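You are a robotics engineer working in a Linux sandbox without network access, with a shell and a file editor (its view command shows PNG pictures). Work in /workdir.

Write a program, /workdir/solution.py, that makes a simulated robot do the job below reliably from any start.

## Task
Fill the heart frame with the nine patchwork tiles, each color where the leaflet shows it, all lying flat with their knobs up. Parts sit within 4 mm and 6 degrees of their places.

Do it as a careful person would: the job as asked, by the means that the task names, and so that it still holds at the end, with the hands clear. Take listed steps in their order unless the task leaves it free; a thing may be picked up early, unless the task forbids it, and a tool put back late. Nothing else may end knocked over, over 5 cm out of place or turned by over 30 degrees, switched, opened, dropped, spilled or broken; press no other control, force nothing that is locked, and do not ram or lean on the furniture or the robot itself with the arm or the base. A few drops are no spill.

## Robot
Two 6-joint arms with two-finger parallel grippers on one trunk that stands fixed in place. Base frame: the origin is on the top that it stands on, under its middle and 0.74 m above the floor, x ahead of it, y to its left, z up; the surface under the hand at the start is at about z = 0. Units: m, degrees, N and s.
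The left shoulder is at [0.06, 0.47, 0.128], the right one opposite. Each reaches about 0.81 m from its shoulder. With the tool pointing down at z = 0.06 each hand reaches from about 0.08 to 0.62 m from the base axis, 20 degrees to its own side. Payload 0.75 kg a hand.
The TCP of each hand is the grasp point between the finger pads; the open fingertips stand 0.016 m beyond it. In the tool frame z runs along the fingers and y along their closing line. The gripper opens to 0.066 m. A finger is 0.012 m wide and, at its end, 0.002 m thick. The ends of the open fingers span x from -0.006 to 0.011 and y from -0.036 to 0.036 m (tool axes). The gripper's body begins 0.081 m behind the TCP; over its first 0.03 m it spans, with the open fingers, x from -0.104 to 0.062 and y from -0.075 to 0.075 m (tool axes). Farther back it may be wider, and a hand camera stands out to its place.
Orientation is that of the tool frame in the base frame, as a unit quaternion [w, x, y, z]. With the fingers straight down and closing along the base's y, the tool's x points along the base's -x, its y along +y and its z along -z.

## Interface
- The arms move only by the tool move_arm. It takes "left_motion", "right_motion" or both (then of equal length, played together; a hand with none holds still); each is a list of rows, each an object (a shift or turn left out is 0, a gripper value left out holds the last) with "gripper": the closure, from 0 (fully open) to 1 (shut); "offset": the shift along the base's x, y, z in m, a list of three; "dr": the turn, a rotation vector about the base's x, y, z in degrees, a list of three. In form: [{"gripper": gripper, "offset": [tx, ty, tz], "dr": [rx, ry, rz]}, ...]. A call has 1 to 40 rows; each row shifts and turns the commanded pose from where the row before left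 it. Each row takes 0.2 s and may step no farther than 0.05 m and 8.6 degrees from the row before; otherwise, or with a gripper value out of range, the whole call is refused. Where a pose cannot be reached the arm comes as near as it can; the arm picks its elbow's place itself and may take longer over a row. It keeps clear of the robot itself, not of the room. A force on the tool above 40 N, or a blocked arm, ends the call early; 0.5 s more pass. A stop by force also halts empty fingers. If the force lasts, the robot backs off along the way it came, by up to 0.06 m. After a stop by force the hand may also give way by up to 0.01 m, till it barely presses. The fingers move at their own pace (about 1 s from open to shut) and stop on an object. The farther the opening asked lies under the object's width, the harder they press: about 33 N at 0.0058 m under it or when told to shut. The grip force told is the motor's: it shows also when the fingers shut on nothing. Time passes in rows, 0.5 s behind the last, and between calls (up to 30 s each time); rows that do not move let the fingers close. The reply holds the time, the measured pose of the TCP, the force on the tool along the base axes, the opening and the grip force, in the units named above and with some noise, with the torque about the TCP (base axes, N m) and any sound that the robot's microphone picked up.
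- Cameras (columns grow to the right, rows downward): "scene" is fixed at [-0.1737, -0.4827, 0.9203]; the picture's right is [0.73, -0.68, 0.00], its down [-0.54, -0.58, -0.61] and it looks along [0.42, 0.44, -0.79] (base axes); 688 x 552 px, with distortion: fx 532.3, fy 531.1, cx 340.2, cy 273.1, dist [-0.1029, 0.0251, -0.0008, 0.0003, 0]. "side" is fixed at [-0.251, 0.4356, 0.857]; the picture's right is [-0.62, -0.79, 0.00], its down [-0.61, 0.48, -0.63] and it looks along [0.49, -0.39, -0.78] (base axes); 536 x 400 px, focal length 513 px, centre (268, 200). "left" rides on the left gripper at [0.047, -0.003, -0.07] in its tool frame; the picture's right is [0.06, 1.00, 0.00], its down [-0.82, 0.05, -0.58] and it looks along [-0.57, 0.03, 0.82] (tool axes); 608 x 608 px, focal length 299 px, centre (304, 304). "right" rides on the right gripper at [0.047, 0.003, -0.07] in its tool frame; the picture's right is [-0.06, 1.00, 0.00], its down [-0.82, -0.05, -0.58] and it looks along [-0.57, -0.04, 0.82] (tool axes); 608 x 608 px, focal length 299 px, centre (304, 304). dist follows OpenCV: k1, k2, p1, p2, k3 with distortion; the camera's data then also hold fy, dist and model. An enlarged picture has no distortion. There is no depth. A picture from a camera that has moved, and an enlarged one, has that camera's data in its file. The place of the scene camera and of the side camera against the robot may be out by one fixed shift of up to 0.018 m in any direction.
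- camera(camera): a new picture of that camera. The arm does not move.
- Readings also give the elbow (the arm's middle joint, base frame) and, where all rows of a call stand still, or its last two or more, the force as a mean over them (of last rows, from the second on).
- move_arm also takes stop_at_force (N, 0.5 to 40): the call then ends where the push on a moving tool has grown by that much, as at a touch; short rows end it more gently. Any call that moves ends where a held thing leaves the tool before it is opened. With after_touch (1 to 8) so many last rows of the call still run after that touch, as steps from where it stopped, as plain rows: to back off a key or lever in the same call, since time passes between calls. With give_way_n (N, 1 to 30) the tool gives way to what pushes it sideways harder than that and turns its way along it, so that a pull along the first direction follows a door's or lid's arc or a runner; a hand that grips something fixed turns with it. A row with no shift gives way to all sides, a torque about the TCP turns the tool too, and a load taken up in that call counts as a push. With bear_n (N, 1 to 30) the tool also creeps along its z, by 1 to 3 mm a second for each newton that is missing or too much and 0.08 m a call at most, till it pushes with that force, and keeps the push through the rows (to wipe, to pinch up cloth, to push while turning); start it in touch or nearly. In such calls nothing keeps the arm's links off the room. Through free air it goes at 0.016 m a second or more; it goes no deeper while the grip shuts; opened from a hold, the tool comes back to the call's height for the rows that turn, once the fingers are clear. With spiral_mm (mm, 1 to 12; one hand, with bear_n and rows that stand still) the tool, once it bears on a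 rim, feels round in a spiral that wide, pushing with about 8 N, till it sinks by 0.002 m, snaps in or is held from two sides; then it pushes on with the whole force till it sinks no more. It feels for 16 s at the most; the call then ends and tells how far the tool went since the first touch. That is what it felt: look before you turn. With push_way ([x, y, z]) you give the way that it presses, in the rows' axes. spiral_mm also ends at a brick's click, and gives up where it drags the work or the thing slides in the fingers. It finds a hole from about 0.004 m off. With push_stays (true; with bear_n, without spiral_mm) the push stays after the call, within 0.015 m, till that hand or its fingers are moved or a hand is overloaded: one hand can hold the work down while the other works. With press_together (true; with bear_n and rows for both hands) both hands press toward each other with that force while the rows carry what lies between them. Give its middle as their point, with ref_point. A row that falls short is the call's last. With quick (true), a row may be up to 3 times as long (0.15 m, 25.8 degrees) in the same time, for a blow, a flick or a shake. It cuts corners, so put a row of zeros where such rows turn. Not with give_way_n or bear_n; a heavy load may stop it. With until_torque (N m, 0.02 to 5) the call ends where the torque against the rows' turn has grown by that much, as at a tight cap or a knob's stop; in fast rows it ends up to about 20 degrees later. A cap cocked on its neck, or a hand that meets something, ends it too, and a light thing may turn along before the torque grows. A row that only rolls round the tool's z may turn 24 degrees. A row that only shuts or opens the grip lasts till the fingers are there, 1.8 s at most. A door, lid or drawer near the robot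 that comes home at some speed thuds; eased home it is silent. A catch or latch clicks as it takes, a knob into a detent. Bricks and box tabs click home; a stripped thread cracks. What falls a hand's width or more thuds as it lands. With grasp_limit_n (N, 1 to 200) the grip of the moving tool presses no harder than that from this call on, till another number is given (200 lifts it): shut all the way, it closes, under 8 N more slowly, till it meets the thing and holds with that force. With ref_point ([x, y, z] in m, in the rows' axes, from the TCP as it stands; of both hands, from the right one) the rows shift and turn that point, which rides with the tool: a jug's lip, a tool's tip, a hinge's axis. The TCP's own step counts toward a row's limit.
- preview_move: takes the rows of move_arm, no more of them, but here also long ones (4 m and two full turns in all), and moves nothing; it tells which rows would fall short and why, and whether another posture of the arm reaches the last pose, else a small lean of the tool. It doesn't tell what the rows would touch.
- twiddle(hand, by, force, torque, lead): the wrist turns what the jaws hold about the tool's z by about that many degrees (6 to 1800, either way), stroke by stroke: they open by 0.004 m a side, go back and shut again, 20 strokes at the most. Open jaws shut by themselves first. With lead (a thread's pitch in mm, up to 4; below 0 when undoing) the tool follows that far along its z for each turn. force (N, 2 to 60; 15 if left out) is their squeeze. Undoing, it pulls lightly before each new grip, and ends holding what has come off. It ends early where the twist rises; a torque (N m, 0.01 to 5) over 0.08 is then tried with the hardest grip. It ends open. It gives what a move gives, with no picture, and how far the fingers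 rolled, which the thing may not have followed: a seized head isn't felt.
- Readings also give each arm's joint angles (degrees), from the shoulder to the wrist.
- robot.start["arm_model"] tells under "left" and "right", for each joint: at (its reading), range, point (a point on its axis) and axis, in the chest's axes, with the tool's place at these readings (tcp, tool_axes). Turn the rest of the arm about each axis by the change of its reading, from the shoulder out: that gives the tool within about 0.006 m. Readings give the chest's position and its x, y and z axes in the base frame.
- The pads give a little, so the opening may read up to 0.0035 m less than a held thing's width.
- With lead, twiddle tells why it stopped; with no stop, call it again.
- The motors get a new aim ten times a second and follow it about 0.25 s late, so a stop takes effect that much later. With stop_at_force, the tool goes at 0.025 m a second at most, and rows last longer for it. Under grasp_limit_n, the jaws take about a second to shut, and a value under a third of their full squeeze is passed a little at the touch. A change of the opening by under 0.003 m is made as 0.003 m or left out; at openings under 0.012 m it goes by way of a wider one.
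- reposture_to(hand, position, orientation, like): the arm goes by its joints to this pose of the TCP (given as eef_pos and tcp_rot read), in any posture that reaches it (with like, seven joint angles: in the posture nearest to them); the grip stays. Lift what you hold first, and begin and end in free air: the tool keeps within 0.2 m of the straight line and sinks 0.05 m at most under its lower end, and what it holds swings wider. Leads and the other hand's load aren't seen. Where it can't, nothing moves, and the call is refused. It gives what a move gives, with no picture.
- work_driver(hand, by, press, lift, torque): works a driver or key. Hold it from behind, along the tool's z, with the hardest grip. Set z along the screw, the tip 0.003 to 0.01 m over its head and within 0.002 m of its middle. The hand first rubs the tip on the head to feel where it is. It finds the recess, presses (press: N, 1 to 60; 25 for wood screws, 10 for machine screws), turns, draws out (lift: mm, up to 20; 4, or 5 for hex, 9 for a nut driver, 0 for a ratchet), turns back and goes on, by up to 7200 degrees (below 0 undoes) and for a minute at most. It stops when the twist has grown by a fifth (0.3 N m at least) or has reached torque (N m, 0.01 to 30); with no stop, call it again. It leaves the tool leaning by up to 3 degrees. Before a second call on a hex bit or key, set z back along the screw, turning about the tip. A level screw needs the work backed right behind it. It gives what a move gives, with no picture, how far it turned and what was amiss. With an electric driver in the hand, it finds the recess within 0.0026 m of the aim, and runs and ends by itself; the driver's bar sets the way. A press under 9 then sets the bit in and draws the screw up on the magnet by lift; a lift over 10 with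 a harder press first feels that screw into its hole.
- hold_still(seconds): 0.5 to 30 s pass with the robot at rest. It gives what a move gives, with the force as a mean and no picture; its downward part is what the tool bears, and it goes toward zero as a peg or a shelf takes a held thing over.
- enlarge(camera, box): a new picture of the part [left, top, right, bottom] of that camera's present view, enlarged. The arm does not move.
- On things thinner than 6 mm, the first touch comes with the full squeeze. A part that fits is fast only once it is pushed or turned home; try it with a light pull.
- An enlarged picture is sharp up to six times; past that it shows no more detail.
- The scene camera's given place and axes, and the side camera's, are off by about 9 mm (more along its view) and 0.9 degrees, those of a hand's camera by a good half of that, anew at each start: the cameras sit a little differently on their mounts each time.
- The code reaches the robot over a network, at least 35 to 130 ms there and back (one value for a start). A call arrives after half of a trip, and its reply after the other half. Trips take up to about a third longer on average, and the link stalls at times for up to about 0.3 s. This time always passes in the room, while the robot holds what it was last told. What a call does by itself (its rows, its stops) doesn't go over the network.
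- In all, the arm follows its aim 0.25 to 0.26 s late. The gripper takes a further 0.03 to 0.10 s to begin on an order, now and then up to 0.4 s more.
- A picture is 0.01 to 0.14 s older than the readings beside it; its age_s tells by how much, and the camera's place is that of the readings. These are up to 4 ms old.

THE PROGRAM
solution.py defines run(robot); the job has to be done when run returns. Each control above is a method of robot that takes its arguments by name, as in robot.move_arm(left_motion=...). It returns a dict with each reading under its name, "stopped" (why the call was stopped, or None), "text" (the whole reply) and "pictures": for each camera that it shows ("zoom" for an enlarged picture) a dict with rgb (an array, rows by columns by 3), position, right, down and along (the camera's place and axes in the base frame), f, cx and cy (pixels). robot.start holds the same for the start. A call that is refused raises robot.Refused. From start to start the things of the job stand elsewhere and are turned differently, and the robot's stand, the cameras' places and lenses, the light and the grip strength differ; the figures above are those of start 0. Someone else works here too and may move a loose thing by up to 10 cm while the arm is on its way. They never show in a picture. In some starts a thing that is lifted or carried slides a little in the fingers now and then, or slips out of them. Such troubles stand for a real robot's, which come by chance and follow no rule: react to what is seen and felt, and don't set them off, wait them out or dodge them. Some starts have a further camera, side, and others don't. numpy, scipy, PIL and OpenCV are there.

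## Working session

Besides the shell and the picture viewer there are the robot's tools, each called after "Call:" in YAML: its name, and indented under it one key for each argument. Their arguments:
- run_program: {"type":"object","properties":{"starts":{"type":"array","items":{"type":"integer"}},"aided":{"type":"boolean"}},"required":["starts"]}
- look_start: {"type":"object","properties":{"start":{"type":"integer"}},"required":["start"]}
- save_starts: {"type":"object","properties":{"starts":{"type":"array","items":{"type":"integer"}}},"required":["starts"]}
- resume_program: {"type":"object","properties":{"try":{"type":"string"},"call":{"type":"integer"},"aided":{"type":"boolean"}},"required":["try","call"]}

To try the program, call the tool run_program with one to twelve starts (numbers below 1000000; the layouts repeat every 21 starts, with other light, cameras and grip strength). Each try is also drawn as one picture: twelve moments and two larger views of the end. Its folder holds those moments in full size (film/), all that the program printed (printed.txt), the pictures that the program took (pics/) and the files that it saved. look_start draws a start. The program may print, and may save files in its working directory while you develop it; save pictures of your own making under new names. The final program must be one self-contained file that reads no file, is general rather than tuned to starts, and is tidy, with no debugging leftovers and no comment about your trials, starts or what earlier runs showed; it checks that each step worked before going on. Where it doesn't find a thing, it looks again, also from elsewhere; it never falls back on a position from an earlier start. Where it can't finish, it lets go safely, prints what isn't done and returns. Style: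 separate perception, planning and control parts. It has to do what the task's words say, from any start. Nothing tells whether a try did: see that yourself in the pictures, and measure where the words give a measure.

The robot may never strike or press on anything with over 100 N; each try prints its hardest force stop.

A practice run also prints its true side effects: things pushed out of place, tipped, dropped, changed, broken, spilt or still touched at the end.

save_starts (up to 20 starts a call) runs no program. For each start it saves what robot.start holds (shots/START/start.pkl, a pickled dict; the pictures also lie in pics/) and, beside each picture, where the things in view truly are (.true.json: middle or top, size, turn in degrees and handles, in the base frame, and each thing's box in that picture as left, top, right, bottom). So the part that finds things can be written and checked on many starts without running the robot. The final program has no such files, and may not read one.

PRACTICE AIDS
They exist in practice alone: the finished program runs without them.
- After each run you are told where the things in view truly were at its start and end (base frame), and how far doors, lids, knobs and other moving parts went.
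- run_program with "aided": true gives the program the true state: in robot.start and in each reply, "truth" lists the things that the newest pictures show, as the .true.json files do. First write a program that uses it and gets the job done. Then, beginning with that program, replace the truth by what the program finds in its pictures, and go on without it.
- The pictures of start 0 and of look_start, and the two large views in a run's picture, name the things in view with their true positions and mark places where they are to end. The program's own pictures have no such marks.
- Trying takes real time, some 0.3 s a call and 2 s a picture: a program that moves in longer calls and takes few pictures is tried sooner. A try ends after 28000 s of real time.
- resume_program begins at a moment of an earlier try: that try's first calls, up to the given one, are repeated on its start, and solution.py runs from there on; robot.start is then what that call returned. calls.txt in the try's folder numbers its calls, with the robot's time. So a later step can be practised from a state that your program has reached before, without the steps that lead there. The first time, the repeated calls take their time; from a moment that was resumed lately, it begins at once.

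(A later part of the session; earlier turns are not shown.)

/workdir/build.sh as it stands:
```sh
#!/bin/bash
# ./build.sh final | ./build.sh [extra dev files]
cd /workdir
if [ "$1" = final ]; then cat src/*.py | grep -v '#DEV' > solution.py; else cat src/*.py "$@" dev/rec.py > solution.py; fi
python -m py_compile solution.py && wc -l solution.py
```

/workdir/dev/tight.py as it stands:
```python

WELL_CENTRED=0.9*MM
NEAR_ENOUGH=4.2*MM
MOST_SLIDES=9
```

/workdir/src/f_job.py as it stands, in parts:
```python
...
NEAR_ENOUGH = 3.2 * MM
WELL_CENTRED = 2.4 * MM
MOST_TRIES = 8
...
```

```bash
cd /workdir && cat > dev/sl.sh <<'EOF'
#!/bin/bash
for d in "$@"; do echo == $d; awk '/STATE/{s=$0} /SLIDE|PICK/{print s; print} /settle|>>/{print} END{print s}' $d/log.txt | sed -E 's/ \[[-0-9. ]+\] -?[0-9.]+$//' | cut -c1-200; done
EOF
chmod +x dev/sl.sh; dev/sl.sh runs/020_* runs/021_*
```

```text
== runs/020_start347
[45] STATE sca(-0.7 0.8 -0.1d) whi(-1.9 -0.3 -0.1d) tea(-0.7 -0.2 -0.2d) bro(0.2 0.3 -0.1d) pin(-1.3 -0.2 0.8d) cre(-1.8 -1.4 -0.3d) red(-1.9 1.4 0.9d) pur(-2.9 -1.5 -0.0d) gre(-0.5 -0.6 0.3d)
[45] SLIDE purple left 0.0 3.3
[59]   settle [-0.1 -0.8  0.8] -1.5 rise 1.3 [-0.5  0.9  1.9]
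[61]   settle [-0.1 -0.3  0.6] -1.9 rise 1.2 [ 0.6 -1.6  5.7]
[63]   settle [ 0.6 -0.4  0.3] -0.9 rise 0.7 [0.3 0.5 3.8]
[92] STATE sca(-0.7 0.9 -0.1d) whi(-1.8 -0.3 -0.0d) tea(-0.6 -0.2 -0.2d) bro(0.2 0.4 -0.1d) pin(-1.3 -0.1 0.8d) cre(-1.8 -1.3 -0.3d) red(-1.9 1.4 0.9d) pur(0.8 -0.6 -0.7d) gre(-0.2 -0.3 -0.1d)
[92] SLIDE red left 0.1 2.6
[104]   settle [ 1.1 -1.2 -2.2] -0.4 rise -0.6 [ 0.5 -0.7  0.5]
[106]   settle [ 0.8 -0.3 -0.6] 0.3 rise 1.4 [ 0.1  1.6 -1.0]
[135] STATE sca(-0.7 0.8 -0.1d) whi(-1.7 -0.3 -0.1d) tea(-0.6 -0.4 -0.3d) bro(0.3 0.2 -0.1d) pin(-1.3 -0.3 0.8d) cre(-1.8 -1.5 -0.3d) red(1.0 -1.1 -0.6d) pur(-1.5 -1.6 -1.1d) gre(-1.1 -3.4 -0.9d)
[135] SLIDE green left 0.0 3.8
[147]   settle [ 0.4 -1.3 -0.5] -0.9 rise 0.5 [-0.2 -0.5  0.6]
[149]   settle [ 1.7 -0.2 -1.4] -0.5 rise -0.9 [-1.0 -1.6 -1.1]
[151]   settle [ 0.5 -1.2 -0.2] 0.6 rise 0.3 [-0.3 -1.1  0.5]
[180] STATE sca(-0.6 1.0 -0.1d) whi(-1.7 -0.2 -0.1d) tea(-0.6 -0.2 -0.2d) bro(0.3 0.4 -0.1d) pin(-1.3 -0.1 0.8d) cre(-1.8 -1.4 -0.3d) red(0.6 0.0 1.0d) pur(-2.6 -1.3 0.1d) gre(0.2 -0.9 1.3d)
[180] SLIDE purple left 0.0 3.0
[192]   settle [ 0.7 -0.3  0.5] -1.6 rise 1.2 [-0.5 -0.5  4.4]
[194]   settle [ 0.4 -0.1  0.1] -0.4 rise 0.4 [ 0.4 -1.0  5.7]
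[223] STATE sca(-0.6 1.0 -0.1d) whi(-1.7 -0.2 -0.1d) tea(-0.6 -0.3 -0.2d) bro(0.3 0.4 -0.1d) pin(-1.3 -0.1 0.8d) cre(-1.8 -1.4 -0.3d) red(0.6 0.1 1.0d) pur(0.2 -0.2 -0.2d) gre(0.4 -0.5 0.4d)
[223] SLIDE cream left 1.7 2.3
>> Setback: the frame is not where it was
>> Setback: the frame is not where it was
[223] STATE sca(-0.6 1.0 -0.1d) whi(-1.7 -0.2 -0.1d) tea(-0.6 -0.3 -0.2d) bro(0.3 0.4 -0.1d) pin(-1.3 -0.1 0.8d) cre(-1.8 -1.4 -0.3d) red(0.6 0.1 1.0d) pur(0.2 -0.2 -0.2d) gre(0.4 -0.5 0.4d)
[265] PICK cream left 1.9 lean 8.0 True
>> Setback: the frame is not where it was
>> Setback: the frame is not where it was
[223] STATE sca(-0.6 1.0 -0.1d) whi(-1.7 -0.2 -0.1d) tea(-0.6 -0.3 -0.2d) bro(0.3 0.4 -0.1d) pin(-1.3 -0.1 0.8d) cre(-1.8 -1.4 -0.3d) red(0.6 0.1 1.0d) pur(0.2 -0.2 -0.2d) gre(0.4 -0.5 0.4d)
[330] PICK cream left 2.9 lean 17.0 True
>> Setback: the frame is not where it was
>> Setback: the frame is not where it was
[223] STATE sca(-0.6 1.0 -0.1d) whi(-1.7 -0.2 -0.1d) tea(-0.6 -0.3 -0.2d) bro(0.3 0.4 -0.1d) pin(-1.3 -0.1 0.8d) cre(-1.8 -1.4 -0.3d) red(0.6 0.1 1.0d) pur(0.2 -0.2 -0.2d) gre(0.4 -0.5 0.4d)
[378] PICK cream left 2.6 lean 17.0 True
[400]   settle [ 1.2 -2.1 -3.2] -0.3 rise -0.5 [-0.6  2.7 -0.5]
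[402]   settle [ 1.0 -0.4 -2.2] -0.1 rise 0.5 [ 0.6 -0.5 -0.4]
[431] STATE sca(0.5 -0.1 -2.2d) whi(0.5 -0.1 -2.2d) tea(-0.6 -2.5 -2.4d) bro(0.2 0.4 -0.5d) pin(-1.4 -0.1 0.7d) cre(-0.2 -1.4 0.4d) red(1.5 -0.8 -1.9d) pur(0.0 -0.1 -0.1d) gre(0.1 -1.0 0.0d)
[431] SLIDE teal left 0.0 3.0
[443]   settle [0.1 0.4 0.3] -1.2 rise 1.0 [0.5 1.4 5.7]
[445]   settle [0.4 1.2 0.2] -1.2 rise 1.0 [-0.4 -0.3  4.9]
[447]   settle [0.3 0.3 0.5] -1.6 rise 1.4 [ 0.1 -1.0  6.5]
[476] STATE sca(0.6 -0.0 -2.0d) whi(1.4 -0.5 -1.5d) tea(1.2 0.5 -0.8d) bro(-0.5 1.1 -1.0d) pin(-1.1 0.4 0.1d) cre(-0.4 0.8 0.7d) red(1.7 -0.8 -1.8d) pur(0.4 -0.3 -0.7d) gre(0.2 -1.0 -0.1d)
[476] SLIDE red left 0.2 2.3
[488]   settle [ 1.7 -1.3  0.7] -1.3 rise 1.5 [ 1.5 -1.2  4.6]
[490]   settle [0.2 0.2 1.0] 0.1 rise 1.5 [0.6 0.4 6.7]
[519] STATE sca(0.7 -0.2 -1.9d) whi(0.6 -0.3 -0.4d) tea(1.3 0.3 -0.7d) bro(-0.4 0.9 -0.9d) pin(-0.9 0.2 0.1d) cre(-0.1 0.6 0.8d) red(0.6 -0.2 -0.0d) pur(0.4 -0.3 -0.8d) gre(0.3 -1.3 -0.3d)
[519] SLIDE teal left 0.0 1.5
[531]   settle [1.3 0.0 0.6] -0.6 rise 0.7 [-1.0  0.2  7.2]
[533]   settle [-0.1  0.8  0.9] 0.6 rise 2.5 [ 0.5 -1.2  5.8]
[562] STATE sca(0.7 -0.3 -1.8d) whi(1.0 -0.5 -0.3d) tea(0.2 0.4 0.8d) bro(-0.5 1.0 -0.8d) pin(-0.9 0.2 0.0d) cre(-0.1 0.5 0.8d) red(0.4 -0.3 -0.1d) pur(0.2 -0.0 -0.3d) gre(0.3 -1.4 -0.4d)
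[562] SLIDE green left 0.0 1.6
[574]   settle [ 0.4 -1.0  0.7] 0.4 rise 0.8 [-0.7 -0.4  2.0]
>> All nine tiles are in place.
>> wall 1165 cpu 167
[603] STATE sca(0.9 -0.1 -1.7d) whi(1.1 -0.4 -0.2d) tea(0.3 0.7 1.0d) bro(-0.4 1.2 -0.7d) pin(-0.8 0.5 0.1d) cre(-0.2 0.8 0.9d) red(0.4 0.0 -0.0d) pur(0.1 -1.0 -0.1d) gre(0.6 -1.1 0.3d)
== runs/021_start479

[33] PICK scarlet left 0.0 lean 0.0 True
[59]   settle [-0.1  1.3  1.1] -0.1 rise 1.2 [-0.6  3.3  4.1]
[61]   settle [0.7 0.3 1.0] 0.3 rise 1.2 [-0.2 -0.5  7.3]
[67] STATE sca(-0.2 -1.2 0.4d) bro(-1.2 -2.8 0.1d) red(-1.4 -0.9 0.9d)
[67] PICK white right 0.0 lean 0.0 True
[95]   settle [ 0.3 -0.6  2.0] -0.4 rise 2.1 [-0.7 -0.3  0.5]
[101] STATE sca(-1.1 -1.3 0.2d) whi(-0.1 -1.1 -0.3d) bro(-2.5 -1.5 -0.1d) red(0.5 1.4 1.1d)
[101] PICK teal left 0.1 lean 4.0 True
>> Setback: the teal tile lies at another slant than it seemed
[101] STATE sca(-1.1 -1.3 0.2d) whi(-0.1 -1.1 -0.3d) bro(-2.5 -1.5 -0.1d) red(0.5 1.4 1.1d)
[104] PICK teal left 0.3 lean 4.0 True
[125]   settle [-1.3  0.0  0.5] 0.5 rise 0.8 [-0.7  1.0  3.2]
[127]   settle [ 0.5 -0.1  0.8] 0.2 rise 1.0 [-0.6  0.5  2.0]
[133] STATE sca(-1.3 -1.4 0.0d) whi(-0.1 -1.2 -0.4d) tea(-0.5 -0.9 0.0d) bro(-0.8 -0.3 0.5d) red(-0.1 0.4 0.5d)
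[133] PICK pink left 0.0 lean 0.0 True
[160]   settle [0.1 0.6 0.7] 0.0 rise 0.9 [ 2.2 -2.1  5.0]
[166] STATE sca(-1.0 -1.2 0.1d) whi(0.3 -0.5 -0.1d) tea(-0.9 -1.0 0.0d) bro(-1.0 -0.4 0.8d) pin(-0.9 0.6 -0.0d) red(-1.4 0.7 0.4d)
[166] PICK cream left 0.5 lean 8.0 True
[187]   settle [-1.1 -0.7  1.0] -1.9 rise 2.1 [-1.3  1.5  0.9]
[189]   settle [0.2 0.4 1.0] -0.4 rise 1.2 [-1.0  1.1  5.1]
[195] STATE sca(-1.5 -0.9 0.4d) whi(0.0 -1.1 -0.2d) tea(-0.7 -1.1 -0.6d) bro(-0.6 0.4 0.2d) pin(-0.7 -0.5 -0.8d) cre(-0.2 0.6 -0.4d) red(-0.1 2.2 0.1d)
[195] PICK purple right 0.0 lean 0.0 True
[220]   settle [ 0.6 -0.4  0.3] -0.3 rise 0.4 [0.8 1.1 3.2]
[226] STATE sca(-1.3 -0.9 0.0d) whi(-0.0 -1.0 -0.3d) tea(-0.5 -1.0 -0.7d) bro(-0.7 -0.1 0.4d) pin(-0.4 -0.2 -0.9d) cre(-0.1 0.8 -0.5d) red(-0.0 1.4 0.9d) pur(-0.4 -1.1 -0.4d)
[226] PICK green right 0.0 lean 0.0 True
[248]   settle [ 0.5 -1.1  0.1] -0.0 rise 0.3 [-0.9 -0.6  5.6]
[250]   settle [-0.1  0.5  0.3] -0.2 rise 0.4 [-0.8 -0.6  4.2]
[280] STATE sca(-1.1 -1.0 0.1d) whi(0.0 -0.9 -0.2d) tea(-0.5 -1.1 -0.6d) bro(-0.8 -0.2 0.4d) pin(-0.6 -0.4 -0.8d) cre(-0.3 0.9 -0.2d) red(0.5 1.1 0.2d) pur(-0.4 -1.0 -0.3d) gre(-0.5 0.8 -0.2d)
[280] SLIDE scarlet left 0.0 1.5
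[292]   settle [-1.0  0.5  0.2] -0.5 rise 0.5 [ 2.0 -3.5  5.7]
[321] STATE sca(-0.7 0.8 -0.4d) whi(0.0 -0.9 -0.2d) tea(-0.6 -0.6 -0.8d) bro(-0.9 -0.3 0.4d) pin(-0.6 -0.4 -0.8d) cre(-0.3 0.9 -0.2d) red(0.5 1.1 0.2d) pur(-0.4 -1.0 -0.3d) gre(-0.4 0.8 -0.2d)
[321] SLIDE red right 0.2 1.2
[333]   settle [-0.6 -1.8 -0.0] 0.2 rise 0.1 [-0.6 -0.8 -0.4]
[335]   settle [-0.1  0.5 -0.4] -0.1 rise -0.2 [2.5 4.7 4.1]
[365] STATE sca(-0.7 0.8 -0.4d) whi(-0.1 -0.8 -0.0d) tea(-0.5 -0.6 -0.7d) bro(-0.9 -0.3 0.4d) pin(-0.7 -0.4 -0.7d) cre(-0.3 0.9 -0.2d) red(0.1 0.6 -0.7d) pur(-0.3 -0.9 -0.2d) gre(-0.3 -1.3 0.1d)
[365] SLIDE green right 0.0 1.3
[376]   settle [-0.4 -1.1 -0.5] -0.1 rise -0.4 [ 0.0 -0.4  7.9]
[378]   settle [-0.0  0.1  0.3] 1.0 rise 0.5 [2.4 2.4 6.7]
[408] STATE sca(-0.7 0.8 -0.4d) whi(-0.1 -0.9 -0.1d) tea(-0.5 -0.6 -0.7d) bro(-0.9 -0.2 0.4d) pin(-0.6 -0.4 -0.7d) cre(-0.3 0.9 -0.2d) red(0.1 0.6 -0.7d) pur(-1.3 -1.0 -0.0d) gre(-0.0 -1.5 1.3d)
[408] SLIDE green right 0.0 1.7
[419]   settle [-0.4  0.1 -0.2] 0.1 rise 0.3 [1.2 1.3 6.8]
[449] STATE sca(-0.7 0.8 -0.4d) whi(-0.2 -0.9 -0.0d) tea(-0.5 -0.6 -0.7d) bro(-1.0 -0.2 0.4d) pin(-0.6 -0.4 -0.7d) cre(-0.3 0.9 -0.2d) red(0.1 0.6 -0.7d) pur(-1.3 -1.0 0.0d) gre(-0.4 0.2 0.5d)
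[449] SLIDE purple right 0.0 1.6
[460]   settle [-0.7 -1.5 -0.1] -2.2 rise -0.0 [0.3 0.9 1.7]
[462]   settle [ 0.3 -0.1 -0.1] -1.4 rise 0.6 [1.0 1.0 6.1]
[464]   settle [-0.1 -0.5  0.2] -0.7 rise 0.4 [-0.7 -1.5  0.9]
[494] STATE sca(-0.7 0.7 -0.4d) whi(-0.5 -0.8 -0.2d) tea(-0.6 -0.6 -0.7d) bro(-0.8 -0.2 0.4d) pin(-0.6 -0.4 -0.7d) cre(-0.3 0.9 -0.2d) red(0.1 0.6 -0.7d) pur(-0.4 -0.3 -0.8d) gre(-0.1 0.7 -0.7d)
[494] SLIDE scarlet left 0.0 1.1
[506]   settle [-0.9  0.7  0.2] -0.4 rise 0.5 [0.2 0.4 4.9]
[535] STATE sca(-0.7 0.9 -0.3d) whi(-0.5 -0.9 -0.2d) tea(-0.6 -0.6 -0.7d) bro(-0.9 -0.3 0.4d) pin(-0.7 -0.4 -0.8d) cre(-0.3 0.9 -0.2d) red(0.1 0.5 -0.7d) pur(-0.4 -0.4 -0.9d) gre(-0.1 0.6 -0.7d)
[535] SLIDE scarlet left 0.0 1.1
[551]   settle [0.1 1.1 1.1] -0.5 rise 1.4 [ 0.4 -0.8  3.2]
[553]   settle [-0.8  0.1  0.5] -0.4 rise 0.7 [ 0.2 -1.2  6.0]
[582] STATE sca(-0.7 0.3 -0.3d) whi(-0.0 -0.9 -0.3d) tea(-0.7 0.6 -0.5d) bro(-1.0 0.4 0.0d) pin(-0.7 -0.4 -0.8d) cre(-0.3 0.9 -0.2d) red(0.0 0.5 -0.7d) pur(-0.5 -0.3 -0.9d) gre(-0.2 0.6 -0.7d)
[582] SLIDE brown left 0.0 1.1
[594]   settle [-0.6  0.8  0.2] -0.1 rise 0.3 [-0.6  0.7  6.2]
[623] STATE sca(-0.6 0.3 -0.3d) whi(0.0 -0.9 -0.2d) tea(-0.7 0.6 -0.5d) bro(-0.8 0.7 -0.2d) pin(-0.6 -0.4 -0.7d) cre(-0.3 0.9 -0.2d) red(0.1 0.6 -0.6d) pur(-0.4 -0.3 -0.8d) gre(-0.1 0.7 -0.6d)
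[623] SLIDE brown left 0.0 1.1
[635]   settle [-0.7  2.1  0.2] 0.0 rise 0.3 [ 0.0 -0.7  7.2]
[637]   settle [-0.2  0.9 -0.0] -0.0 rise 0.1 [-1.5  1.8  4.9]
>> All nine tiles are in place.
>> wall 1234 cpu 175
[666] STATE sca(-0.7 0.3 -0.2d) whi(0.0 -0.9 -0.2d) tea(-0.5 0.5 -0.3d) bro(-0.6 0.5 0.1d) pin(-0.6 0.7 -0.6d) cre(-0.4 0.9 -0.2d) red(0.1 0.6 -0.6d) pur(-0.4 -0.3 -0.8d) gre(-0.1 0.7 -0.6d)
```

```bash
cd /workdir && sed -i 's/^WELL_CENTRED = 2.4 \* MM/WELL_CENTRED = 2.7 * MM/' src/f_job.py && ./build.sh
```

```text
2088 solution.py
```

Call:
run_program:
  starts: [557,578,599,620,641,662]

```text
start 557: the program ran to its end; ended at 939 s after 437 calls; force stops 0; side effects: none; picture: runs/022_start557/film.png
truly, at the start (base frame, m): heart frame middle [0.205, 0.043, 0.024], turned 85.0 degrees; square tile middle [0.306, -0.211, 0.024], turned -137.0 degrees; trapezoid tile middle [0.477, 0.276, 0.024], turned -51.0 degrees; slanted tile middle [0.147, -0.243, 0.023], turned -34.0 degrees; triangle tile middle [0.427, 0.091, 0.024], turned 9.0 degrees; quarter tile middle [0.431, -0.329, 0.024], turned 18.0 degrees; quarter tile middle [0.241, 0.381, 0.024], turned 114.0 degrees; quarter tile middle [0.362, 0.326, 0.024], turned -51.0 degrees; wedge tile middle [0.249, -0.354, 0.024], turned 107.0 degrees; wedge tile middle [0.354, 0.214, 0.024], turned 14.0 degrees; patchwork project board middle [0.335, 0.012, 0.005], turned -96.0 degrees; patchwork leaflet middle [0.6, -0.017, 0.133], turned -96.0 degrees
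truly, at the end (base frame, m): heart frame middle [0.205, 0.043, 0.024], turned 85.0 degrees; square tile middle [0.265, 0.037, 0.044], turned 175.0 degrees; trapezoid tile middle [0.197, 0.091, 0.044], turned 85.0 degrees; slanted tile middle [0.188, 0.019, 0.044], turned -95.0 degrees; triangle tile middle [0.208, -0.033, 0.044], turned 84.0 degrees; quarter tile middle [0.159, -0.039, 0.044], turned 85.0 degrees; quarter tile middle [0.128, 0.0, 0.043], turned 85.0 degrees; quarter tile middle [0.135, 0.097, 0.043], turned 85.0 degrees; wedge tile middle [0.15, 0.132, 0.043], turned 85.0 degrees; wedge tile middle [0.2, 0.129, 0.044], turned 85.0 degrees; patchwork project board middle [0.335, 0.012, 0.005], turned -96.0 degrees
Setback: the frame is not where it was
All nine tiles are in place.
wall 1011 cpu 88

start 578: the program ran to its end; ended at 1029 s after 493 calls; force stops 0; side effects: none; picture: runs/022_start578/film.png
truly, at the start (base frame, m): heart frame middle [0.205, 0.043, 0.024], turned 85.0 degrees; square tile middle [0.306, -0.211, 0.024], turned -137.0 degrees; trapezoid tile middle [0.477, 0.276, 0.024], turned -51.0 degrees; slanted tile middle [0.147, -0.243, 0.023], turned -34.0 degrees; triangle tile middle [0.427, 0.091, 0.024], turned 9.0 degrees; quarter tile middle [0.431, -0.329, 0.024], turned 18.0 degrees; quarter tile middle [0.241, 0.381, 0.024], turned 114.0 degrees; quarter tile middle [0.362, 0.326, 0.024], turned -51.0 degrees; wedge tile middle [0.249, -0.354, 0.024], turned 107.0 degrees; wedge tile middle [0.354, 0.214, 0.024], turned 14.0 degrees; patchwork project board middle [0.335, 0.012, 0.005], turned -96.0 degrees; patchwork leaflet middle [0.6, -0.017, 0.133], turned -96.0 degrees
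truly, at the end (base frame, m): heart frame middle [0.205, 0.043, 0.024], turned 85.0 degrees; square tile middle [0.265, 0.037, 0.044], turned 175.0 degrees; trapezoid tile middle [0.197, 0.092, 0.044], turned 85.0 degrees; slanted tile middle [0.19, 0.018, 0.044], turned -95.0 degrees; triangle tile middle [0.209, -0.032, 0.044], turned 85.0 degrees; quarter tile middle [0.159, -0.039, 0.044], turned 86.0 degrees; quarter tile middle [0.127, 0.0, 0.043], turned 85.0 degrees; quarter tile middle [0.136, 0.097, 0.043], turned 85.0 degrees; wedge tile middle [0.149, 0.134, 0.043], turned 84.0 degrees; wedge tile middle [0.197, 0.129, 0.044], turned 84.0 degrees; patchwork project board middle [0.335, 0.012, 0.005], turned -96.0 degrees
STOPPED 103 stopped in row 5 (right hand): the held thing left the tool; the commanded pose is now the measured one
Setback: stopped in row 5 (right hand): the held thing left the tool; the commanded pose is now the measured one
All nine tiles are in place.
wall 1100 cpu 99

start 599: the program ran to its end; ended at 899 s after 443 calls; force stops 0; side effects: none; picture: runs/022_start599/film.png
truly, at the start (base frame, m): heart frame middle [0.205, 0.043, 0.024], turned 85.0 degrees; square tile middle [0.306, -0.211, 0.024], turned -137.0 degrees; trapezoid tile middle [0.477, 0.276, 0.024], turned -51.0 degrees; slanted tile middle [0.147, -0.243, 0.023], turned -34.0 degrees; triangle tile middle [0.427, 0.091, 0.024], turned 9.0 degrees; quarter tile middle [0.431, -0.329, 0.024], turned 18.0 degrees; quarter tile middle [0.241, 0.381, 0.024], turned 114.0 degrees; quarter tile middle [0.362, 0.326, 0.024], turned -51.0 degrees; wedge tile middle [0.249, -0.354, 0.024], turned 107.0 degrees; wedge tile middle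 [0.354, 0.214, 0.024], turned 14.0 degrees; patchwork project board middle [0.335, 0.012, 0.005], turned -96.0 degrees; patchwork leaflet middle [0.6, -0.017, 0.133], turned -96.0 degrees
truly, at the end (base frame, m): heart frame middle [0.205, 0.043, 0.024], turned 85.0 degrees; square tile middle [0.264, 0.037, 0.044], turned 174.0 degrees; trapezoid tile middle [0.197, 0.092, 0.044], turned 84.0 degrees; slanted tile middle [0.189, 0.02, 0.044], turned -96.0 degrees; triangle tile middle [0.206, -0.031, 0.044], turned 85.0 degrees; quarter tile middle [0.159, -0.039, 0.044], turned 85.0 degrees; quarter tile middle [0.129, 0.001, 0.043], turned 85.0 degrees; quarter tile middle [0.136, 0.097, 0.043], turned 85.0 degrees; wedge tile middle [0.149, 0.135, 0.043], turned 84.0 degrees; wedge tile middle [0.2, 0.129, 0.044], turned 85.0 degrees; patchwork project board middle [0.335, 0.012, 0.005], turned -96.0 degrees
Setback: the scarlet tile is not where it was
All nine tiles are in place.
wall 1014 cpu 98

start 620: the program ran to its end; ended at 1486 s after 685 calls; force stops 0; side effects: none; picture: runs/022_start620/film.png
truly, at the start (base frame, m): heart frame middle [0.205, 0.043, 0.024], turned 85.0 degrees; square tile middle [0.306, -0.211, 0.024], turned -137.0 degrees; trapezoid tile middle [0.477, 0.276, 0.024], turned -51.0 degrees; slanted tile middle [0.147, -0.243, 0.023], turned -34.0 degrees; triangle tile middle [0.427, 0.091, 0.024], turned 9.0 degrees; quarter tile middle [0.431, -0.329, 0.024], turned 18.0 degrees; quarter tile middle [0.241, 0.381, 0.024], turned 114.0 degrees; quarter tile middle [0.362, 0.326, 0.024], turned -51.0 degrees; wedge tile middle [0.249, -0.354, 0.024], turned 107.0 degrees; wedge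 tile middle [0.354, 0.214, 0.024], turned 14.0 degrees; patchwork project board middle [0.335, 0.012, 0.005], turned -96.0 degrees; patchwork leaflet middle [0.6, -0.017, 0.133], turned -96.0 degrees
truly, at the end (base frame, m): heart frame middle [0.202, 0.044, 0.025], turned 84.0 degrees; square tile middle [0.26, 0.039, 0.05], turned -5.0 degrees; trapezoid tile middle [0.192, 0.095, 0.044], turned 84.0 degrees; slanted tile middle [0.182, 0.02, 0.044], turned -95.0 degrees; triangle tile middle [0.203, -0.031, 0.046], turned 85.0 degrees; quarter tile middle [0.154, -0.038, 0.042], turned 86.0 degrees; quarter tile middle [0.122, 0.001, 0.039], turned 85.0 degrees; quarter tile middle [0.131, 0.099, 0.039], turned 84.0 degrees; wedge tile middle [0.146, 0.135, 0.04], turned 84.0 degrees; wedge tile middle [0.195, 0.13, 0.044], turned 84.0 degrees; patchwork project board middle [0.335, 0.012, 0.005], turned -96.0 degrees
Setback: the frame is not where it was
Setback: the frame is not where it was
Setback: the frame is not where it was
Setback: the frame is not where it was
Setback: the frame is not where it was
Setback: the teal tile is not where it was
All nine tiles are in place.
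wall 1640 cpu 156

start 641: the program ran to its end; ended at 1784 s after 849 calls; force stops 0; side effects: none; picture: runs/022_start641/film.png
truly, at the start (base frame, m): heart frame middle [0.205, 0.043, 0.024], turned 85.0 degrees; square tile middle [0.306, -0.211, 0.024], turned -137.0 degrees; trapezoid tile middle [0.477, 0.276, 0.024], turned -51.0 degrees; slanted tile middle [0.147, -0.243, 0.023], turned -34.0 degrees; triangle tile middle [0.427, 0.092, 0.024], turned 9.0 degrees; quarter tile middle [0.431, -0.328, 0.024], turned 18.0 degrees; quarter tile middle [0.241, 0.382, 0.024], turned 114.0 degrees; quarter tile middle [0.362, 0.326, 0.024], turned -51.0 degrees; wedge tile middle [0.249, -0.354, 0.024], turned 107.0 degrees; wedge tile middle [0.353, 0.215, 0.024], turned 14.0 degrees; patchwork project board middle [0.335, 0.012, 0.005], turned -96.0 degrees; patchwork leaflet middle [0.6, -0.017, 0.133], turned -96.0 degrees
truly, at the end (base frame, m): heart frame middle [0.202, 0.042, 0.025], turned 84.0 degrees; square tile middle [0.26, 0.037, 0.05], turned 174.0 degrees; trapezoid tile middle [0.192, 0.093, 0.044], turned 84.0 degrees; slanted tile middle [0.183, 0.02, 0.044], turned 85.0 degrees; triangle tile middle [0.205, -0.032, 0.046], turned 85.0 degrees; quarter tile middle [0.155, -0.038, 0.042], turned 85.0 degrees; quarter tile middle [0.122, 0.001, 0.039], turned 85.0 degrees; quarter tile middle [0.131, 0.098, 0.039], turned 85.0 degrees; wedge tile middle [0.144, 0.133, 0.039], turned 84.0 degrees; wedge tile middle [0.193, 0.128, 0.044], turned 84.0 degrees; patchwork project board middle [0.335, 0.012, 0.005], turned -96.0 degrees
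Setback: the teal tile is not where it was
Setback: the frame is not where it was
Setback: the frame is not where it was
Setback: the frame is not where it was
Setback: the frame is not where it was
Setback: the frame is not where it was
Setback: the frame is not where it was
Setback: the frame is not where it was
Setback: the frame is not where it was
Setback: the green tile is not where it was
All nine tiles are in place.
wall 1969 cpu 194

start 662: the program ran to its end; ended at 1514 s after 705 calls; force stops 0; side effects: none; picture: runs/022_start662/film.png
truly, at the start (base frame, m): heart frame middle [0.205, 0.043, 0.024], turned 85.0 degrees; square tile middle [0.306, -0.211, 0.024], turned -137.0 degrees; trapezoid tile middle [0.477, 0.276, 0.024], turned -51.0 degrees; slanted tile middle [0.147, -0.243, 0.023], turned -34.0 degrees; triangle tile middle [0.427, 0.091, 0.024], turned 9.0 degrees; quarter tile middle [0.431, -0.329, 0.024], turned 18.0 degrees; quarter tile middle [0.241, 0.381, 0.024], turned 114.0 degrees; quarter tile middle [0.362, 0.326, 0.024], turned -51.0 degrees; wedge tile middle [0.249, -0.354, 0.024], turned 107.0 degrees; wedge tile middle [0.354, 0.214, 0.024], turned 14.0 degrees; patchwork project board middle [0.335, 0.012, 0.005], turned -96.0 degrees; patchwork leaflet middle [0.6, -0.017, 0.133], turned -96.0 degrees
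truly, at the end (base frame, m): heart frame middle [0.205, 0.045, 0.024], turned 85.0 degrees; square tile middle [0.265, 0.04, 0.044], turned -5.0 degrees; trapezoid tile middle [0.195, 0.097, 0.044], turned 84.0 degrees; slanted tile middle [0.19, 0.023, 0.044], turned 85.0 degrees; triangle tile middle [0.206, -0.031, 0.044], turned 85.0 degrees; quarter tile middle [0.158, -0.037, 0.044], turned 85.0 degrees; quarter tile middle [0.127, 0.002, 0.043], turned 85.0 degrees; quarter tile middle [0.134, 0.101, 0.043], turned 85.0 degrees; wedge tile middle [0.148, 0.133, 0.043], turned 85.0 degrees; wedge tile middle [0.198, 0.132, 0.044], turned 84.0 degrees; patchwork project board middle [0.335, 0.012, 0.005], turned -96.0 degrees
Setback: the frame is not where it was
Setback: the frame is not where it was
Setback: the frame is not where it was
Setback: the frame is not where it was
Setback: the frame is not where it was
Setback: a pose is beyond the right arm's reach
Setback: the frame is not where it was
Setback: the frame is not where it was
Setback: a pose is beyond the left arm's reach
All nine tiles are in place.
wall 1686 cpu 162
```

```bash
cd /workdir && for s in 620 641 662 557; do echo == $s; grep -E "PICK|SLIDE|>>|CALIB|found frame" runs/022_start$s/log.txt | cut -c1-110; done; grep -n -B14 -A6 -m1 "frame is not" runs/022_start620/log.txt | cut -c1-220
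```

```text
== 620
[5] found frame [221.8  39.8  37.9]
[18] CALIBRATED [-0.3  1.0 -0.2  3.9  1.5  0.5] [-0.3 -0.2  0.0  1.1 -0.9 -2.9] [216.8  42.0  38.6]
[33] PICK scarlet right 0.3 lean -4.0 True [ 307.9 -210.5   17.8] 0.1
[64] PICK white left 0.0 lean 0.0 True [463.5 280.7  17.0] 0.3
[97] PICK teal right 0.2 lean 4.0 True [ 149.6 -243.0   18.4] 9.0
[128] PICK brown left 0.0 lean 0.0 True [432.4  93.5  17.7] 0.7
[160] PICK pink right 0.1 lean 4.0 True [ 425.5 -328.2   17.8] 0.2
[193] PICK cream left 2.4 lean 12.0 True [231.2 378.6  17.8] 0.2
>> Setback: the frame is not where it was
[224] found frame [215.1  42.2  38.5]
>> Setback: the frame is not where it was
[239] found frame [215.2  42.4  38.5]
[246] PICK teal right 0.0 lean 0.0 True [189.7  22.4  38.4] 0.2
[277] PICK cream left 2.8 lean 8.0 True [388.8  42.4  18.2] 0.0
>> Setback: the frame is not where it was
[304] found frame [214.1  42.7  38.4]
>> Setback: the frame is not where it was
[321] found frame [214.3  42.7  38.4]
[328] PICK white right 6.6 lean -12.0 False [198.2  85.2  38.1] 0.2
[347] PICK white right 0.8 lean -8.0 True [ 308.4 -124.0   18.9] 0.6
[377] PICK cream left 3.3 lean 17.0 True [388.7  42.8  17.9] 0.1
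>> Setback: the frame is not where it was
[406] found frame [213.4  43.1  38.4]
[431] PICK red left 0.1 lean 4.0 True [364.2 331.0  16.8] 0.3
[465] PICK purple left 0.0 lean 0.0 True [355.1 223.9  17.3] 0.2
[495] PICK cream right 4.0 lean 17.0 True [120.7   4.1  38.3] 0.3
[524] PICK teal left 0.0 lean 0.0 True [188.5  21.0  38.4] 0.3
[527] found frame [210.5  41.3  39.8]
>> Setback: the teal tile is not where it was
[527] PICK red left 0.9 lean 4.0 True [122.1  95.6  32.6] 4.2
[559] PICK green right 3.2 lean 0.0 False [ 256.2 -346.4   18.4] 0.5
[576] PICK green left 0.6 lean -8.0 True [350.3 -33.2  18.8] 0.2
[639] SLIDE teal left 0.0 3.0
>> All nine tiles are in place.
>> wall 1640 cpu 156
== 641
[5] found frame [221.4  40.1  37.8]
[18] CALIBRATED [-0.4  1.1 -0.2  3.8  1.5  0.6] [-0.2 -0.3  0.1  1.1 -0.7 -2.7] [216.0  41.1  38.6]
[33] PICK scarlet right 0.3 lean -4.0 True [ 306.7 -211.1   18.2] 0.2
[62] PICK white left 0.0 lean 0.0 True [462.1 281.0  17.4] 0.3
[91] PICK teal right 0.2 lean 4.0 True [ 148.6 -242.5   18.3] 8.9
>> Setback: the teal tile is not where it was
[100] PICK teal right 0.1 lean 0.0 True [  77.6 -187.1   10.0] 0.5
[126] PICK brown left 0.0 lean 0.0 True [429.6  94.8  19.1] 0.3
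[158] PICK pink right 0.1 lean 4.0 True [ 425.0 -327.0   17.8] 0.2
[191] PICK cream left 2.5 lean 12.0 True [230.3 378.5  18.0] 0.4
>> Setback: the frame is not where it was
[216] found frame [214.5  42.7  38.6]
>> Setback: the frame is not where it was
[235] found frame [214.9  42.9  38.6]
[242] PICK teal right 0.1 lean 0.0 True [189.9  22.6  38.5] 0.3
[271] PICK cream left 2.7 lean 8.0 True [391.3  39.8  18.4] 0.3
>> Setback: the frame is not where it was
[296] found frame [213.6  43.1  38.5]
>> Setback: the frame is not where it was
[311] found frame [213.8  43.3  38.5]
[318] PICK teal left 0.0 lean 0.0 True [189.7  22.1  38.3] 0.3
[344] PICK white left 0.1 lean 4.0 True [197.7  86.7  38.4] 0.2
[372] PICK cream left 3.3 lean 12.0 True [383.4   3.8  19.5] 0.2
>> Setback: the frame is not where it was
[396] found frame [213.2  43.6  38.5]
>> Setback: the frame is not where it was
[411] found frame [213.2  44.0  38.5]
[418] PICK teal left 0.0 lean 0.0 True [189.0  22.7  38.9] 0.2
[452] PICK white left 0.0 lean 0.0 True [196.9  86.5  38.2] 0.3
[480] PICK cream left 3.5 lean 12.0 True [382.3   4.4  19.2] 0.3
[510] PICK red left 0.1 lean 4.0 True [363.3 330.9  16.8] 0.5
[540] PICK purple left 0.0 lean 0.0 True [354.2 223.5  17.2] 0.3
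[572] PICK green right 3.2 lean -8.0 False [ 254.7 -345.3   19.8] 0.2
[589] PICK green left 0.4 lean -8.0 True [368.2  -4.8  18.4] 0.5
[621] PICK pink right 0.6 lean 8.0 True [151.6 -41.7  38.8] 0.4
>> Setback: the frame is not where it was
[648] found frame [212.6  42.9  38.5]
>> Setback: the frame is not where it was
[665] found frame [213.4  42.1  38.5]
[672] PICK purple left 0.0 lean 0.0 True [192.2 134.5  37.7] 0.3
[705] PICK pink right 0.5 lean 8.0 True [295.7 -80.8  18.1] 1.6
[734] PICK green left 2.6 lean 0.0 False [150.2 138.6  37.9] 0.2
[737] found frame [210.9  42.4  39.5]
>> Setback: the green tile is not where it was
[760] SLIDE purple left 0.0 3.0
[805] SLIDE teal left 0.0 2.7
>> All nine tiles are in place.
>> wall 1969 cpu 194
== 662
[5] found frame [222.3  39.8  37.8]
[18] CALIBRATED [-0.6  0.9 -0.1  4.0  1.4  0.0] [-0.1 -0.3 -0.0  1.1 -0.9 -2.9] [215.1  41.2  38.3]
[33] PICK scarlet right 0.3 lean -4.0 True [ 307.4 -210.7   17.7] 0.2
[70] PICK white left 0.0 lean 0.0 True [461.6 279.7  17.8] 0.2
[99] PICK teal right 0.2 lean 4.0 True [ 149.0 -243.4   18.1] 9.2
[130] PICK brown left 0.0 lean 0.0 True [430.6  93.6  18.3] 0.4
[161] PICK pink right 0.1 lean 4.0 True [ 424.8 -328.8   18.3] 0.2
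[192] PICK cream left 2.4 lean 12.0 True [231.0 377.8  18.1] 0.6
[225] PICK red left 0.1 lean 4.0 True [363.9 330.1  17.0] 0.4
>> Setback: the frame is not where it was
[251] found frame [215.3  42.9  38.1]
>> Setback: the frame is not where it was
[266] found frame [215.5  42.8  38.1]
[273] PICK red left 0.3 lean 4.0 True [389.9  40.3  16.8] 0.3
>> Setback: the frame is not where it was
[300] found frame [215.3  43.1  38.1]
>> Setback: the frame is not where it was
[319] found frame [215.7  42.9  38.1]
[342] CALIBRATED [-0.4  0.2 -0.2  4.2  1.7  0.3] [-0.6 -0.7  0.7  1.1 -1.5 -3.4] [219.2  40.6  38.2]
[342] PICK red left 1.1 lean 12.0 True [387.6  -1.0  18.7] 0.2
>> Setback: the frame is not where it was
[367] found frame [219.0  42.7  38.1]
[392] PICK purple left 0.0 lean 0.0 True [358.3 223.8  17.9] 0.1
[429] PICK green right 3.0 lean -17.0 True [ 256.7 -344.6   16.9] 1.7
>> Setback: a pose is beyond the right arm's reach
[477] PICK green left 0.5 lean -8.0 True [372.7  -6.8  17.3] 0.4
>> Setback: the frame is not where it was
[505] found frame [217.4  44.9  37.8]
>> Setback: the frame is not where it was
[520] found frame [217.5  45.2  37.8]
>> Setback: a pose is beyond the left arm's reach
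[546] CALIBRATED [-0.6 -0.2  0.7  4.7  1.7  0.3] [-0.7 -0.3  0.2  0.9 -2.2 -3.2] [221.7  44.8  37.7]
[567] PICK green left 0.7 lean -12.0 True [377.1 -11.9  17.9] 0.8
[626] SLIDE cream left 2.0 3.1
[648] PICK teal right 0.0 lean 0.0 True [192.7  21.9  37.1] 0.2
>> All nine tiles are in place.
>> wall 1686 cpu 162
== 557
[5] found frame [221.9  39.9  37.8]
[18] CALIBRATED [-0.4  1.0 -0.2  3.8  1.5  0.6] [-0.2 -0.3  0.1  1.1 -0.7 -2.7] [215.8  41.0  38.6]
[33] PICK scarlet right 0.3 lean -4.0 True [ 306.6 -211.0   18.3] 0.1
[61] PICK white left 0.0 lean 0.0 True [462.3 280.7  17.1] 0.3
[88] PICK teal right 0.2 lean 4.0 True [ 148.5 -242.8   18.2] 8.9
[117] PICK brown left 0.0 lean 0.0 True [430.0  93.7  18.4] 0.3
[144] PICK pink right 0.1 lean 4.0 True [ 424.2 -328.2   17.7] 0.3
[179] PICK cream left 2.5 lean 12.0 True [231.2 378.1  17.5] 0.4
>> Setback: the frame is not where it was
[212] found frame [214.6  41.3  38.2]
[237] PICK teal right 0.0 lean 0.0 True [189.5  21.8  38.0] 0.2
[268] PICK white left 0.0 lean 0.0 True [199.2  84.3  38.0] 0.2
[301] PICK red left 0.1 lean 4.0 True [364.5 330.2  16.8] 0.4
[333] PICK purple left 0.0 lean 0.0 True [355.0 222.8  17.2] 0.1
[363] PICK green right 3.3 lean 0.0 False [ 253.9 -346.2   18.9] 0.1
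[382] PICK green left 0.7 lean -12.0 True [350.6 -35.7  17.4] 0.6
>> All nine tiles are in place.
>> wall 1011 cpu 88
176-[206]     pic cre:60/100/0 fra:39/99/2 sca:44/100/1 tea:35/95/1 bro:42/97/0
177-[208]     pic cre:60/100/0 fra:39/100/1 sca:42/100/1 tea:39/98/1 bro:48/95/0
178-[208]   hover [-3.0 -0.1 22.5 -0.2  0.1  0.3] room -1.5 of 1.4 [ 0.2 -0.6  1.9]
179-[210]     pic cre:60/100/0 fra:35/99/2 sca:41/100/1 tea:44/96/1 bro:54/98/0
180-[210]   hover [ 0.2  0.7 13.2 -0.0 -0.1 -0.2] room 0.6 of 1.4 [ 0.4 -1.0  1.4]
181-[212]     pic cre:60/100/0 fra:30/100/1 sca:41/100/1 tea:44/98/1 bro:55/98/0
182-[212]   hover [ 1.7  1.9 14.5  0.4  0.0 -0.2] room -1.0 of 1.4 [ 0.9 -0.4  1.7]
183-[214]     pic cre:60/100/0 fra:34/99/1 sca:43/100/1 tea:43/96/1 bro:53/97/0
184-[214]   hover [ 0.8  0.9 14.4  0.1 -0.1 -0.1] room 0.4 of 1.4 [ 0.3 -1.0  1.8]
185-[216]     pic cre:60/100/0 fra:37/100/1 sca:43/100/0 tea:43/96/0 bro:52/97/0
186-[216]   hover [-0.3  0.1 14.5  0.2  0.2 -0.0] room 1.3 of 1.5 [ 0.3 -0.7  0.7]
187-[218]     pic cre:60/100/4J1.08 fra:30/100/1 tea:52/100/1 bro:54/100/0
188-[218]   in? [-0.8 -0.1  0.5  0.1  0.5 -0.0] rise 0.9 [-0.3  0.1  2.5]
189-[220]     pic cre:61/100/17J3.72 !fra:27/53/1 !fra:28/64/6J1.42
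190:>> Setback: the frame is not where it was
191-[224]     pic 
192-[224] found frame [215.1  42.2  38.5]
193-[224]  CARRY cream 1.3 True [29.7 99.7 -0.5]
194-[227]     pic cre:60/100/1j1.07 fra:43/99/1 sca:53/100/1 tea:37/98/1 bro:38/97/1
195-[229]     pic cre:60/100/1j1.03 fra:35/100/1 sca:49/100/0 tea:41/100/0 bro:45/97/1
196-[229]   hover [-0.7  0.2 27.9 -0.4  0.1 -0.1] room 1.0 of 1.5 [-0.4 -1.1  1.4]
```

```bash
cd /workdir && sed -n 330,541p src/b_vision.py
```

```text
    def classify(self, balance):
        self.shares = colour_shares(balanced(self.rgb, balance))

    def candidates(self, colour, distance, radius, angles, least):
        """Best places for a figure of that colour, given by its signed distance function."""
        share = self.shares[colour] + self.shares.get(TWINS.get(colour), 0)
        if (share[self.valid] > 0.5).sum() < 80:
            return []
        share = np.float32(np.where(self.valid, share, 0.2))
        grid = grid_points(radius + 8 * MM, CELL)
        best, best_angle = np.zeros_like(share), np.zeros_like(share)
        for angle in angles:
            away = distance(grid @ turn(UP * angle)[:2, :2])
            inside, around = away < 0, (away > MM) & (away < 8 * MM)
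            kernel = np.float32(inside / inside.sum() - around / around.sum())
            score = cv2.filter2D(share, -1, kernel, borderType=cv2.BORDER_CONSTANT)
            best_angle[score > best] = angle
            best = np.maximum(best, score)
        found = []
        while len(found) < 3 and best.max() > least:
            peak = np.unravel_index(best.argmax(), best.shape)
            found.append(flat_pose(*self.points[peak], float(best_angle[peak])))
            self.__dict__.setdefault('scores',{}).setdefault(colour,[]).append(best.max()) #DEV
            best[np.linalg.norm(self.points - self.points[peak], axis=-1) < 25 * MM] = 0
        return found


def read_colours(picture, view, balance):
    """Finds the finished heart on the leaflet, whose foot has that pose in camera axes, and
    returns the tile that it shows in each slot. None if it can't be made out."""
    across, up = np.meshgrid(np.arange(-LEAFLET_WIDTH / 2, LEAFLET_WIDTH / 2, CELL),
                             np.arange(0, LEAFLET_LENGTH, CELL), indexing="ij")
    pixels = picture.project(apply(view, up[..., None] * LEAFLET_SLOPE - across[..., None] * [0, 1, 0]))
    tint, shown = chroma(balanced(picture.colours(pixels), balance)), picture.shows(pixels)
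    likeness = {}
    for tile in TILES:
        own = np.array(PALETTE[tile][:2])
        stray = 0.025 + 0.35 * np.linalg.norm(own)
        likeness[tile] = np.float32(shown * np.exp(-0.5 * ((tint - own)**2).sum(-1) / stray**2))
    choices = [[tile for tile in TILES if TILES[tile] == slot.kind] for slot in SLOTS]
    layouts = [layout for layout in product(*choices) if len(set(layout)) == len(SLOTS)]

    best_score, best_layout = 0.45, None
    for scale, squeeze in product(np.geomspace(0.3, 0.7, 14), (1, 0.88)):
        grid = grid_points(2 * LOBE * scale, CELL) / [scale, scale * squeeze]
        in_frame = grid @ turn(UP * 45 * DEG)[:2]
        fits = []
        for slot, tiles in zip(SLOTS, choices):
            inside = SHAPES[slot.kind].distance(apply(inverse(slot.pose), in_frame)) < -4 * MM
            kernel = np.float32(inside / inside.sum())
            fits.append({tile: cv2.filter2D(likeness[tile], -1, kernel, borderType=cv2.BORDER_CONSTANT)
                         for tile in tiles})
        for layout in layouts:
            score = np.min([fit[tile] for fit, tile in zip(fits, layout)], axis=0).max()
            picture.__dict__.setdefault('lay',{}).setdefault(layout,[]).append(score) #DEV
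            if score > best_score:
                best_score, best_layout = score, layout
    return best_layout


# ======================================================================================
# Perception 3: what is believed about the arms' errors and the things' poses
# ======================================================================================

FRAME = "frame"
LEAFLET = "leaflet"


class Belief:
    """A Kalman filter. An arm's errors: its stand, its joints' zeros and their sag under
    weight, a rest that changes with posture, and its camera's seat. A thing's pose is kept
    relative to what carries it: the room (None), the frame or a hand."""

    STAND, ZERO, SAG, REST, SEAT = (slice(k, k + 6) for k in range(0, 30, 6))
    REST_SPREAD = spread(0.8, 0.8, 0.2, 0.2)
    ARM_SPREAD = np.r_[spread(2.5, 2, 0.3, 0.3), np.array([1.5, 1, 1, 3.5, 2.2, 2.2]) * DEG,
                       np.full(6, 0.4 * DEG), REST_SPREAD, spread(4, 9, 0.5, 0.5)]

    def __init__(self, start, linkages):
        self.linkages = linkages
        self.read = {side: read_tool(start, side) for side in SIDES}
        self.seats = {side: inverse(self.read[side]) @ camera_pose(start["pictures"][side])
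                      for side in SIDES}
        self.errors = {side: np.zeros(30) for side in SIDES}
        self.carrier, self.local = {}, {}
        things = [FRAME, LEAFLET, *TILES]
        self.block = {side: slice(30 * k, 30 * k + 30) for k, side in enumerate(SIDES)}
        self.block.update({name: slice(60 + 6 * k, 66 + 6 * k) for k, name in enumerate(things)})
        self.covariance = np.diag(np.r_[self.ARM_SPREAD, self.ARM_SPREAD, np.ones(6 * len(things))]**2)

    def knows(self, name):
        return name in self.local

    def _true_tool(self, side, read):
        """The tool's true pose for a reading, and its change with the arm's errors."""
        linkage, error = self.linkages[side], self.errors[side]
        angles = linkage.angles(read)
        exact, points, axes = linkage.chain(angles)
        masses = np.array([points[2], points[4], (points[4] + points[5]) / 2])
        levers = np.cross(masses[None] - points[:, None], -UP)
        load = 8 * np.einsum("jmk,jk,jm->j", levers, axes, np.arange(6)[:, None] < [2, 3, 5])
        bent, points, axes = linkage.chain(angles + error[self.ZERO] + error[self.SAG] * load)
        shoulder = pose(linkage.shoulder)
        tool = (shoulder @ motion_pose(error[self.STAND]) @ inverse(shoulder)
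                @ bent @ inverse(exact) @ read @ motion_pose(error[self.REST]))
        joints = np.c_[np.cross(points, axes), axes].T
        return tool, np.c_[adjoint(shoulder), joints, joints * load, adjoint(tool), np.zeros((6, 6))]

    def _chain(self, name):
        """A hand's or thing's pose in the room, and its change with the filter's state."""
        if name is None:
            return np.eye(4), np.zeros((6, len(self.covariance)))
        outer, change = self._chain(self.carrier.get(name))
        if name in SIDES:
            whole, change[:, self.block[name]] = self._true_tool(name, self.read[name])
        else:
            whole = outer @ self.local[name]
            change[:, self.block[name]] = adjoint(whole)
        return whole, change

    def pose(self, name, within=None):
        return inverse(self._chain(within)[0]) @ self._chain(name)[0]

    def seat(self, side):
        return self.seats[side] @ motion_pose(self.errors[side][self.SEAT])

    def camera(self, side):
        return self.pose(side) @ self.seat(side)

    def reading_for(self, side, tool):
        """What the arm will read when its tool truly has that pose."""
        read = tool
        for _ in range(4):
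            read = read @ inverse(self._true_tool(side, read)[0]) @ tool
        return read

    def note_reading(self, side, read):
        linkage = self.linkages[side]
        travel = np.linalg.norm(linkage.angles(read) - linkage.angles(self.read[side]))
        kept = np.exp(-travel / (60 * DEG) - 0.002)
        rest = np.arange(len(self.covariance))[self.block[side]][self.REST]
        self.errors[side][self.REST] *= kept
        self.covariance[rest] *= kept
        self.covariance[:, rest] *= kept
        self.covariance[rest, rest] += (1 - kept**2) * self.REST_SPREAD**2
        self.read[side] = read

    def view(self, side, name):
        """A thing's pose in a camera's axes, and its change with the filter's state."""
        tool, camera_change = self._chain(side)
        camera = tool @ self.seat(side)
        camera_change[:, self.block[side]][:, self.SEAT] = adjoint(camera)
        thing, change = self._chain(name)
        return inverse(camera) @ thing, adjoint(inverse(thing)) @ (change - camera_change)

    def uncertainty(self, change):
        return change @ self.covariance @ change.T + np.diag(spread(0.03, 0.03, 0.02, 0.02)**2)

    def absorb(self, change, information, pull):
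        """Takes in what was measured about a pose that changes so with the filter's state."""
        gain = self.covariance @ change.T @ np.linalg.inv(
            np.eye(6) + information @ self.uncertainty(change))
        step = gain @ pull
        self.covariance = self.covariance - gain @ information @ change @ self.covariance
        self.covariance = (self.covariance + self.covariance.T) / 2
        for side in SIDES:
            self.errors[side] += step[self.block[side]]
        for name in self.local:
            self.local[name] = self.local[name] @ motion_pose(step[self.block[name]])

    def introduce(self, name, place, deviation):
        self.carrier[name], self.local[name] = None, place
        self.unlearn(name, deviation)

    def unlearn(self, name, deviation):
        """Keeps only a rough idea of a thing's pose or of an arm's errors."""
        self.covariance[self.block[name]] = 0
        self.covariance[:, self.block[name]] = 0
        self.loosen(name, np.diag(deviation**2))

    def loosen(self, name, covariance):
        self.covariance[self.block[name], self.block[name]] += covariance

    def pin(self, name, local, deviation):
        """Takes in that a thing must have about that pose on its carrier."""
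        information = np.diag(deviation**-2)
        self.absorb(np.eye(len(self.covariance))[self.block[name]], information,
                    information @ pose_motion(inverse(self.local[name]) @ local))

    def hand_over(self, name, carrier):
        """Lets another carrier take the thing along from where it is."""
        thing, change = self._chain(name)
        outer, outer_change = self._chain(carrier)
        mapping = np.eye(len(self.covariance))
        mapping[self.block[name]] = adjoint(inverse(thing)) @ (change - outer_change)
        self.covariance = mapping @ self.covariance @ mapping.T
        self.carrier[name], self.local[name] = carrier, inverse(outer) @ thing

    def forget(self, name):
        self.local.pop(name, None)
        self.carrier.pop(name, None)

    def riders(self, carrier):
        return [name for name in TILES if self.knows(name) and self.carrier[name] == carrier]

    def snapshot(self):
        errors = {side: error.copy() for side, error in self.errors.items()}
        return errors, dict(self.carrier), dict(self.local), self.covariance.copy()

    def restore(self, snapshot):
        self.errors, self.carrier, self.local, self.covariance = snapshot
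```

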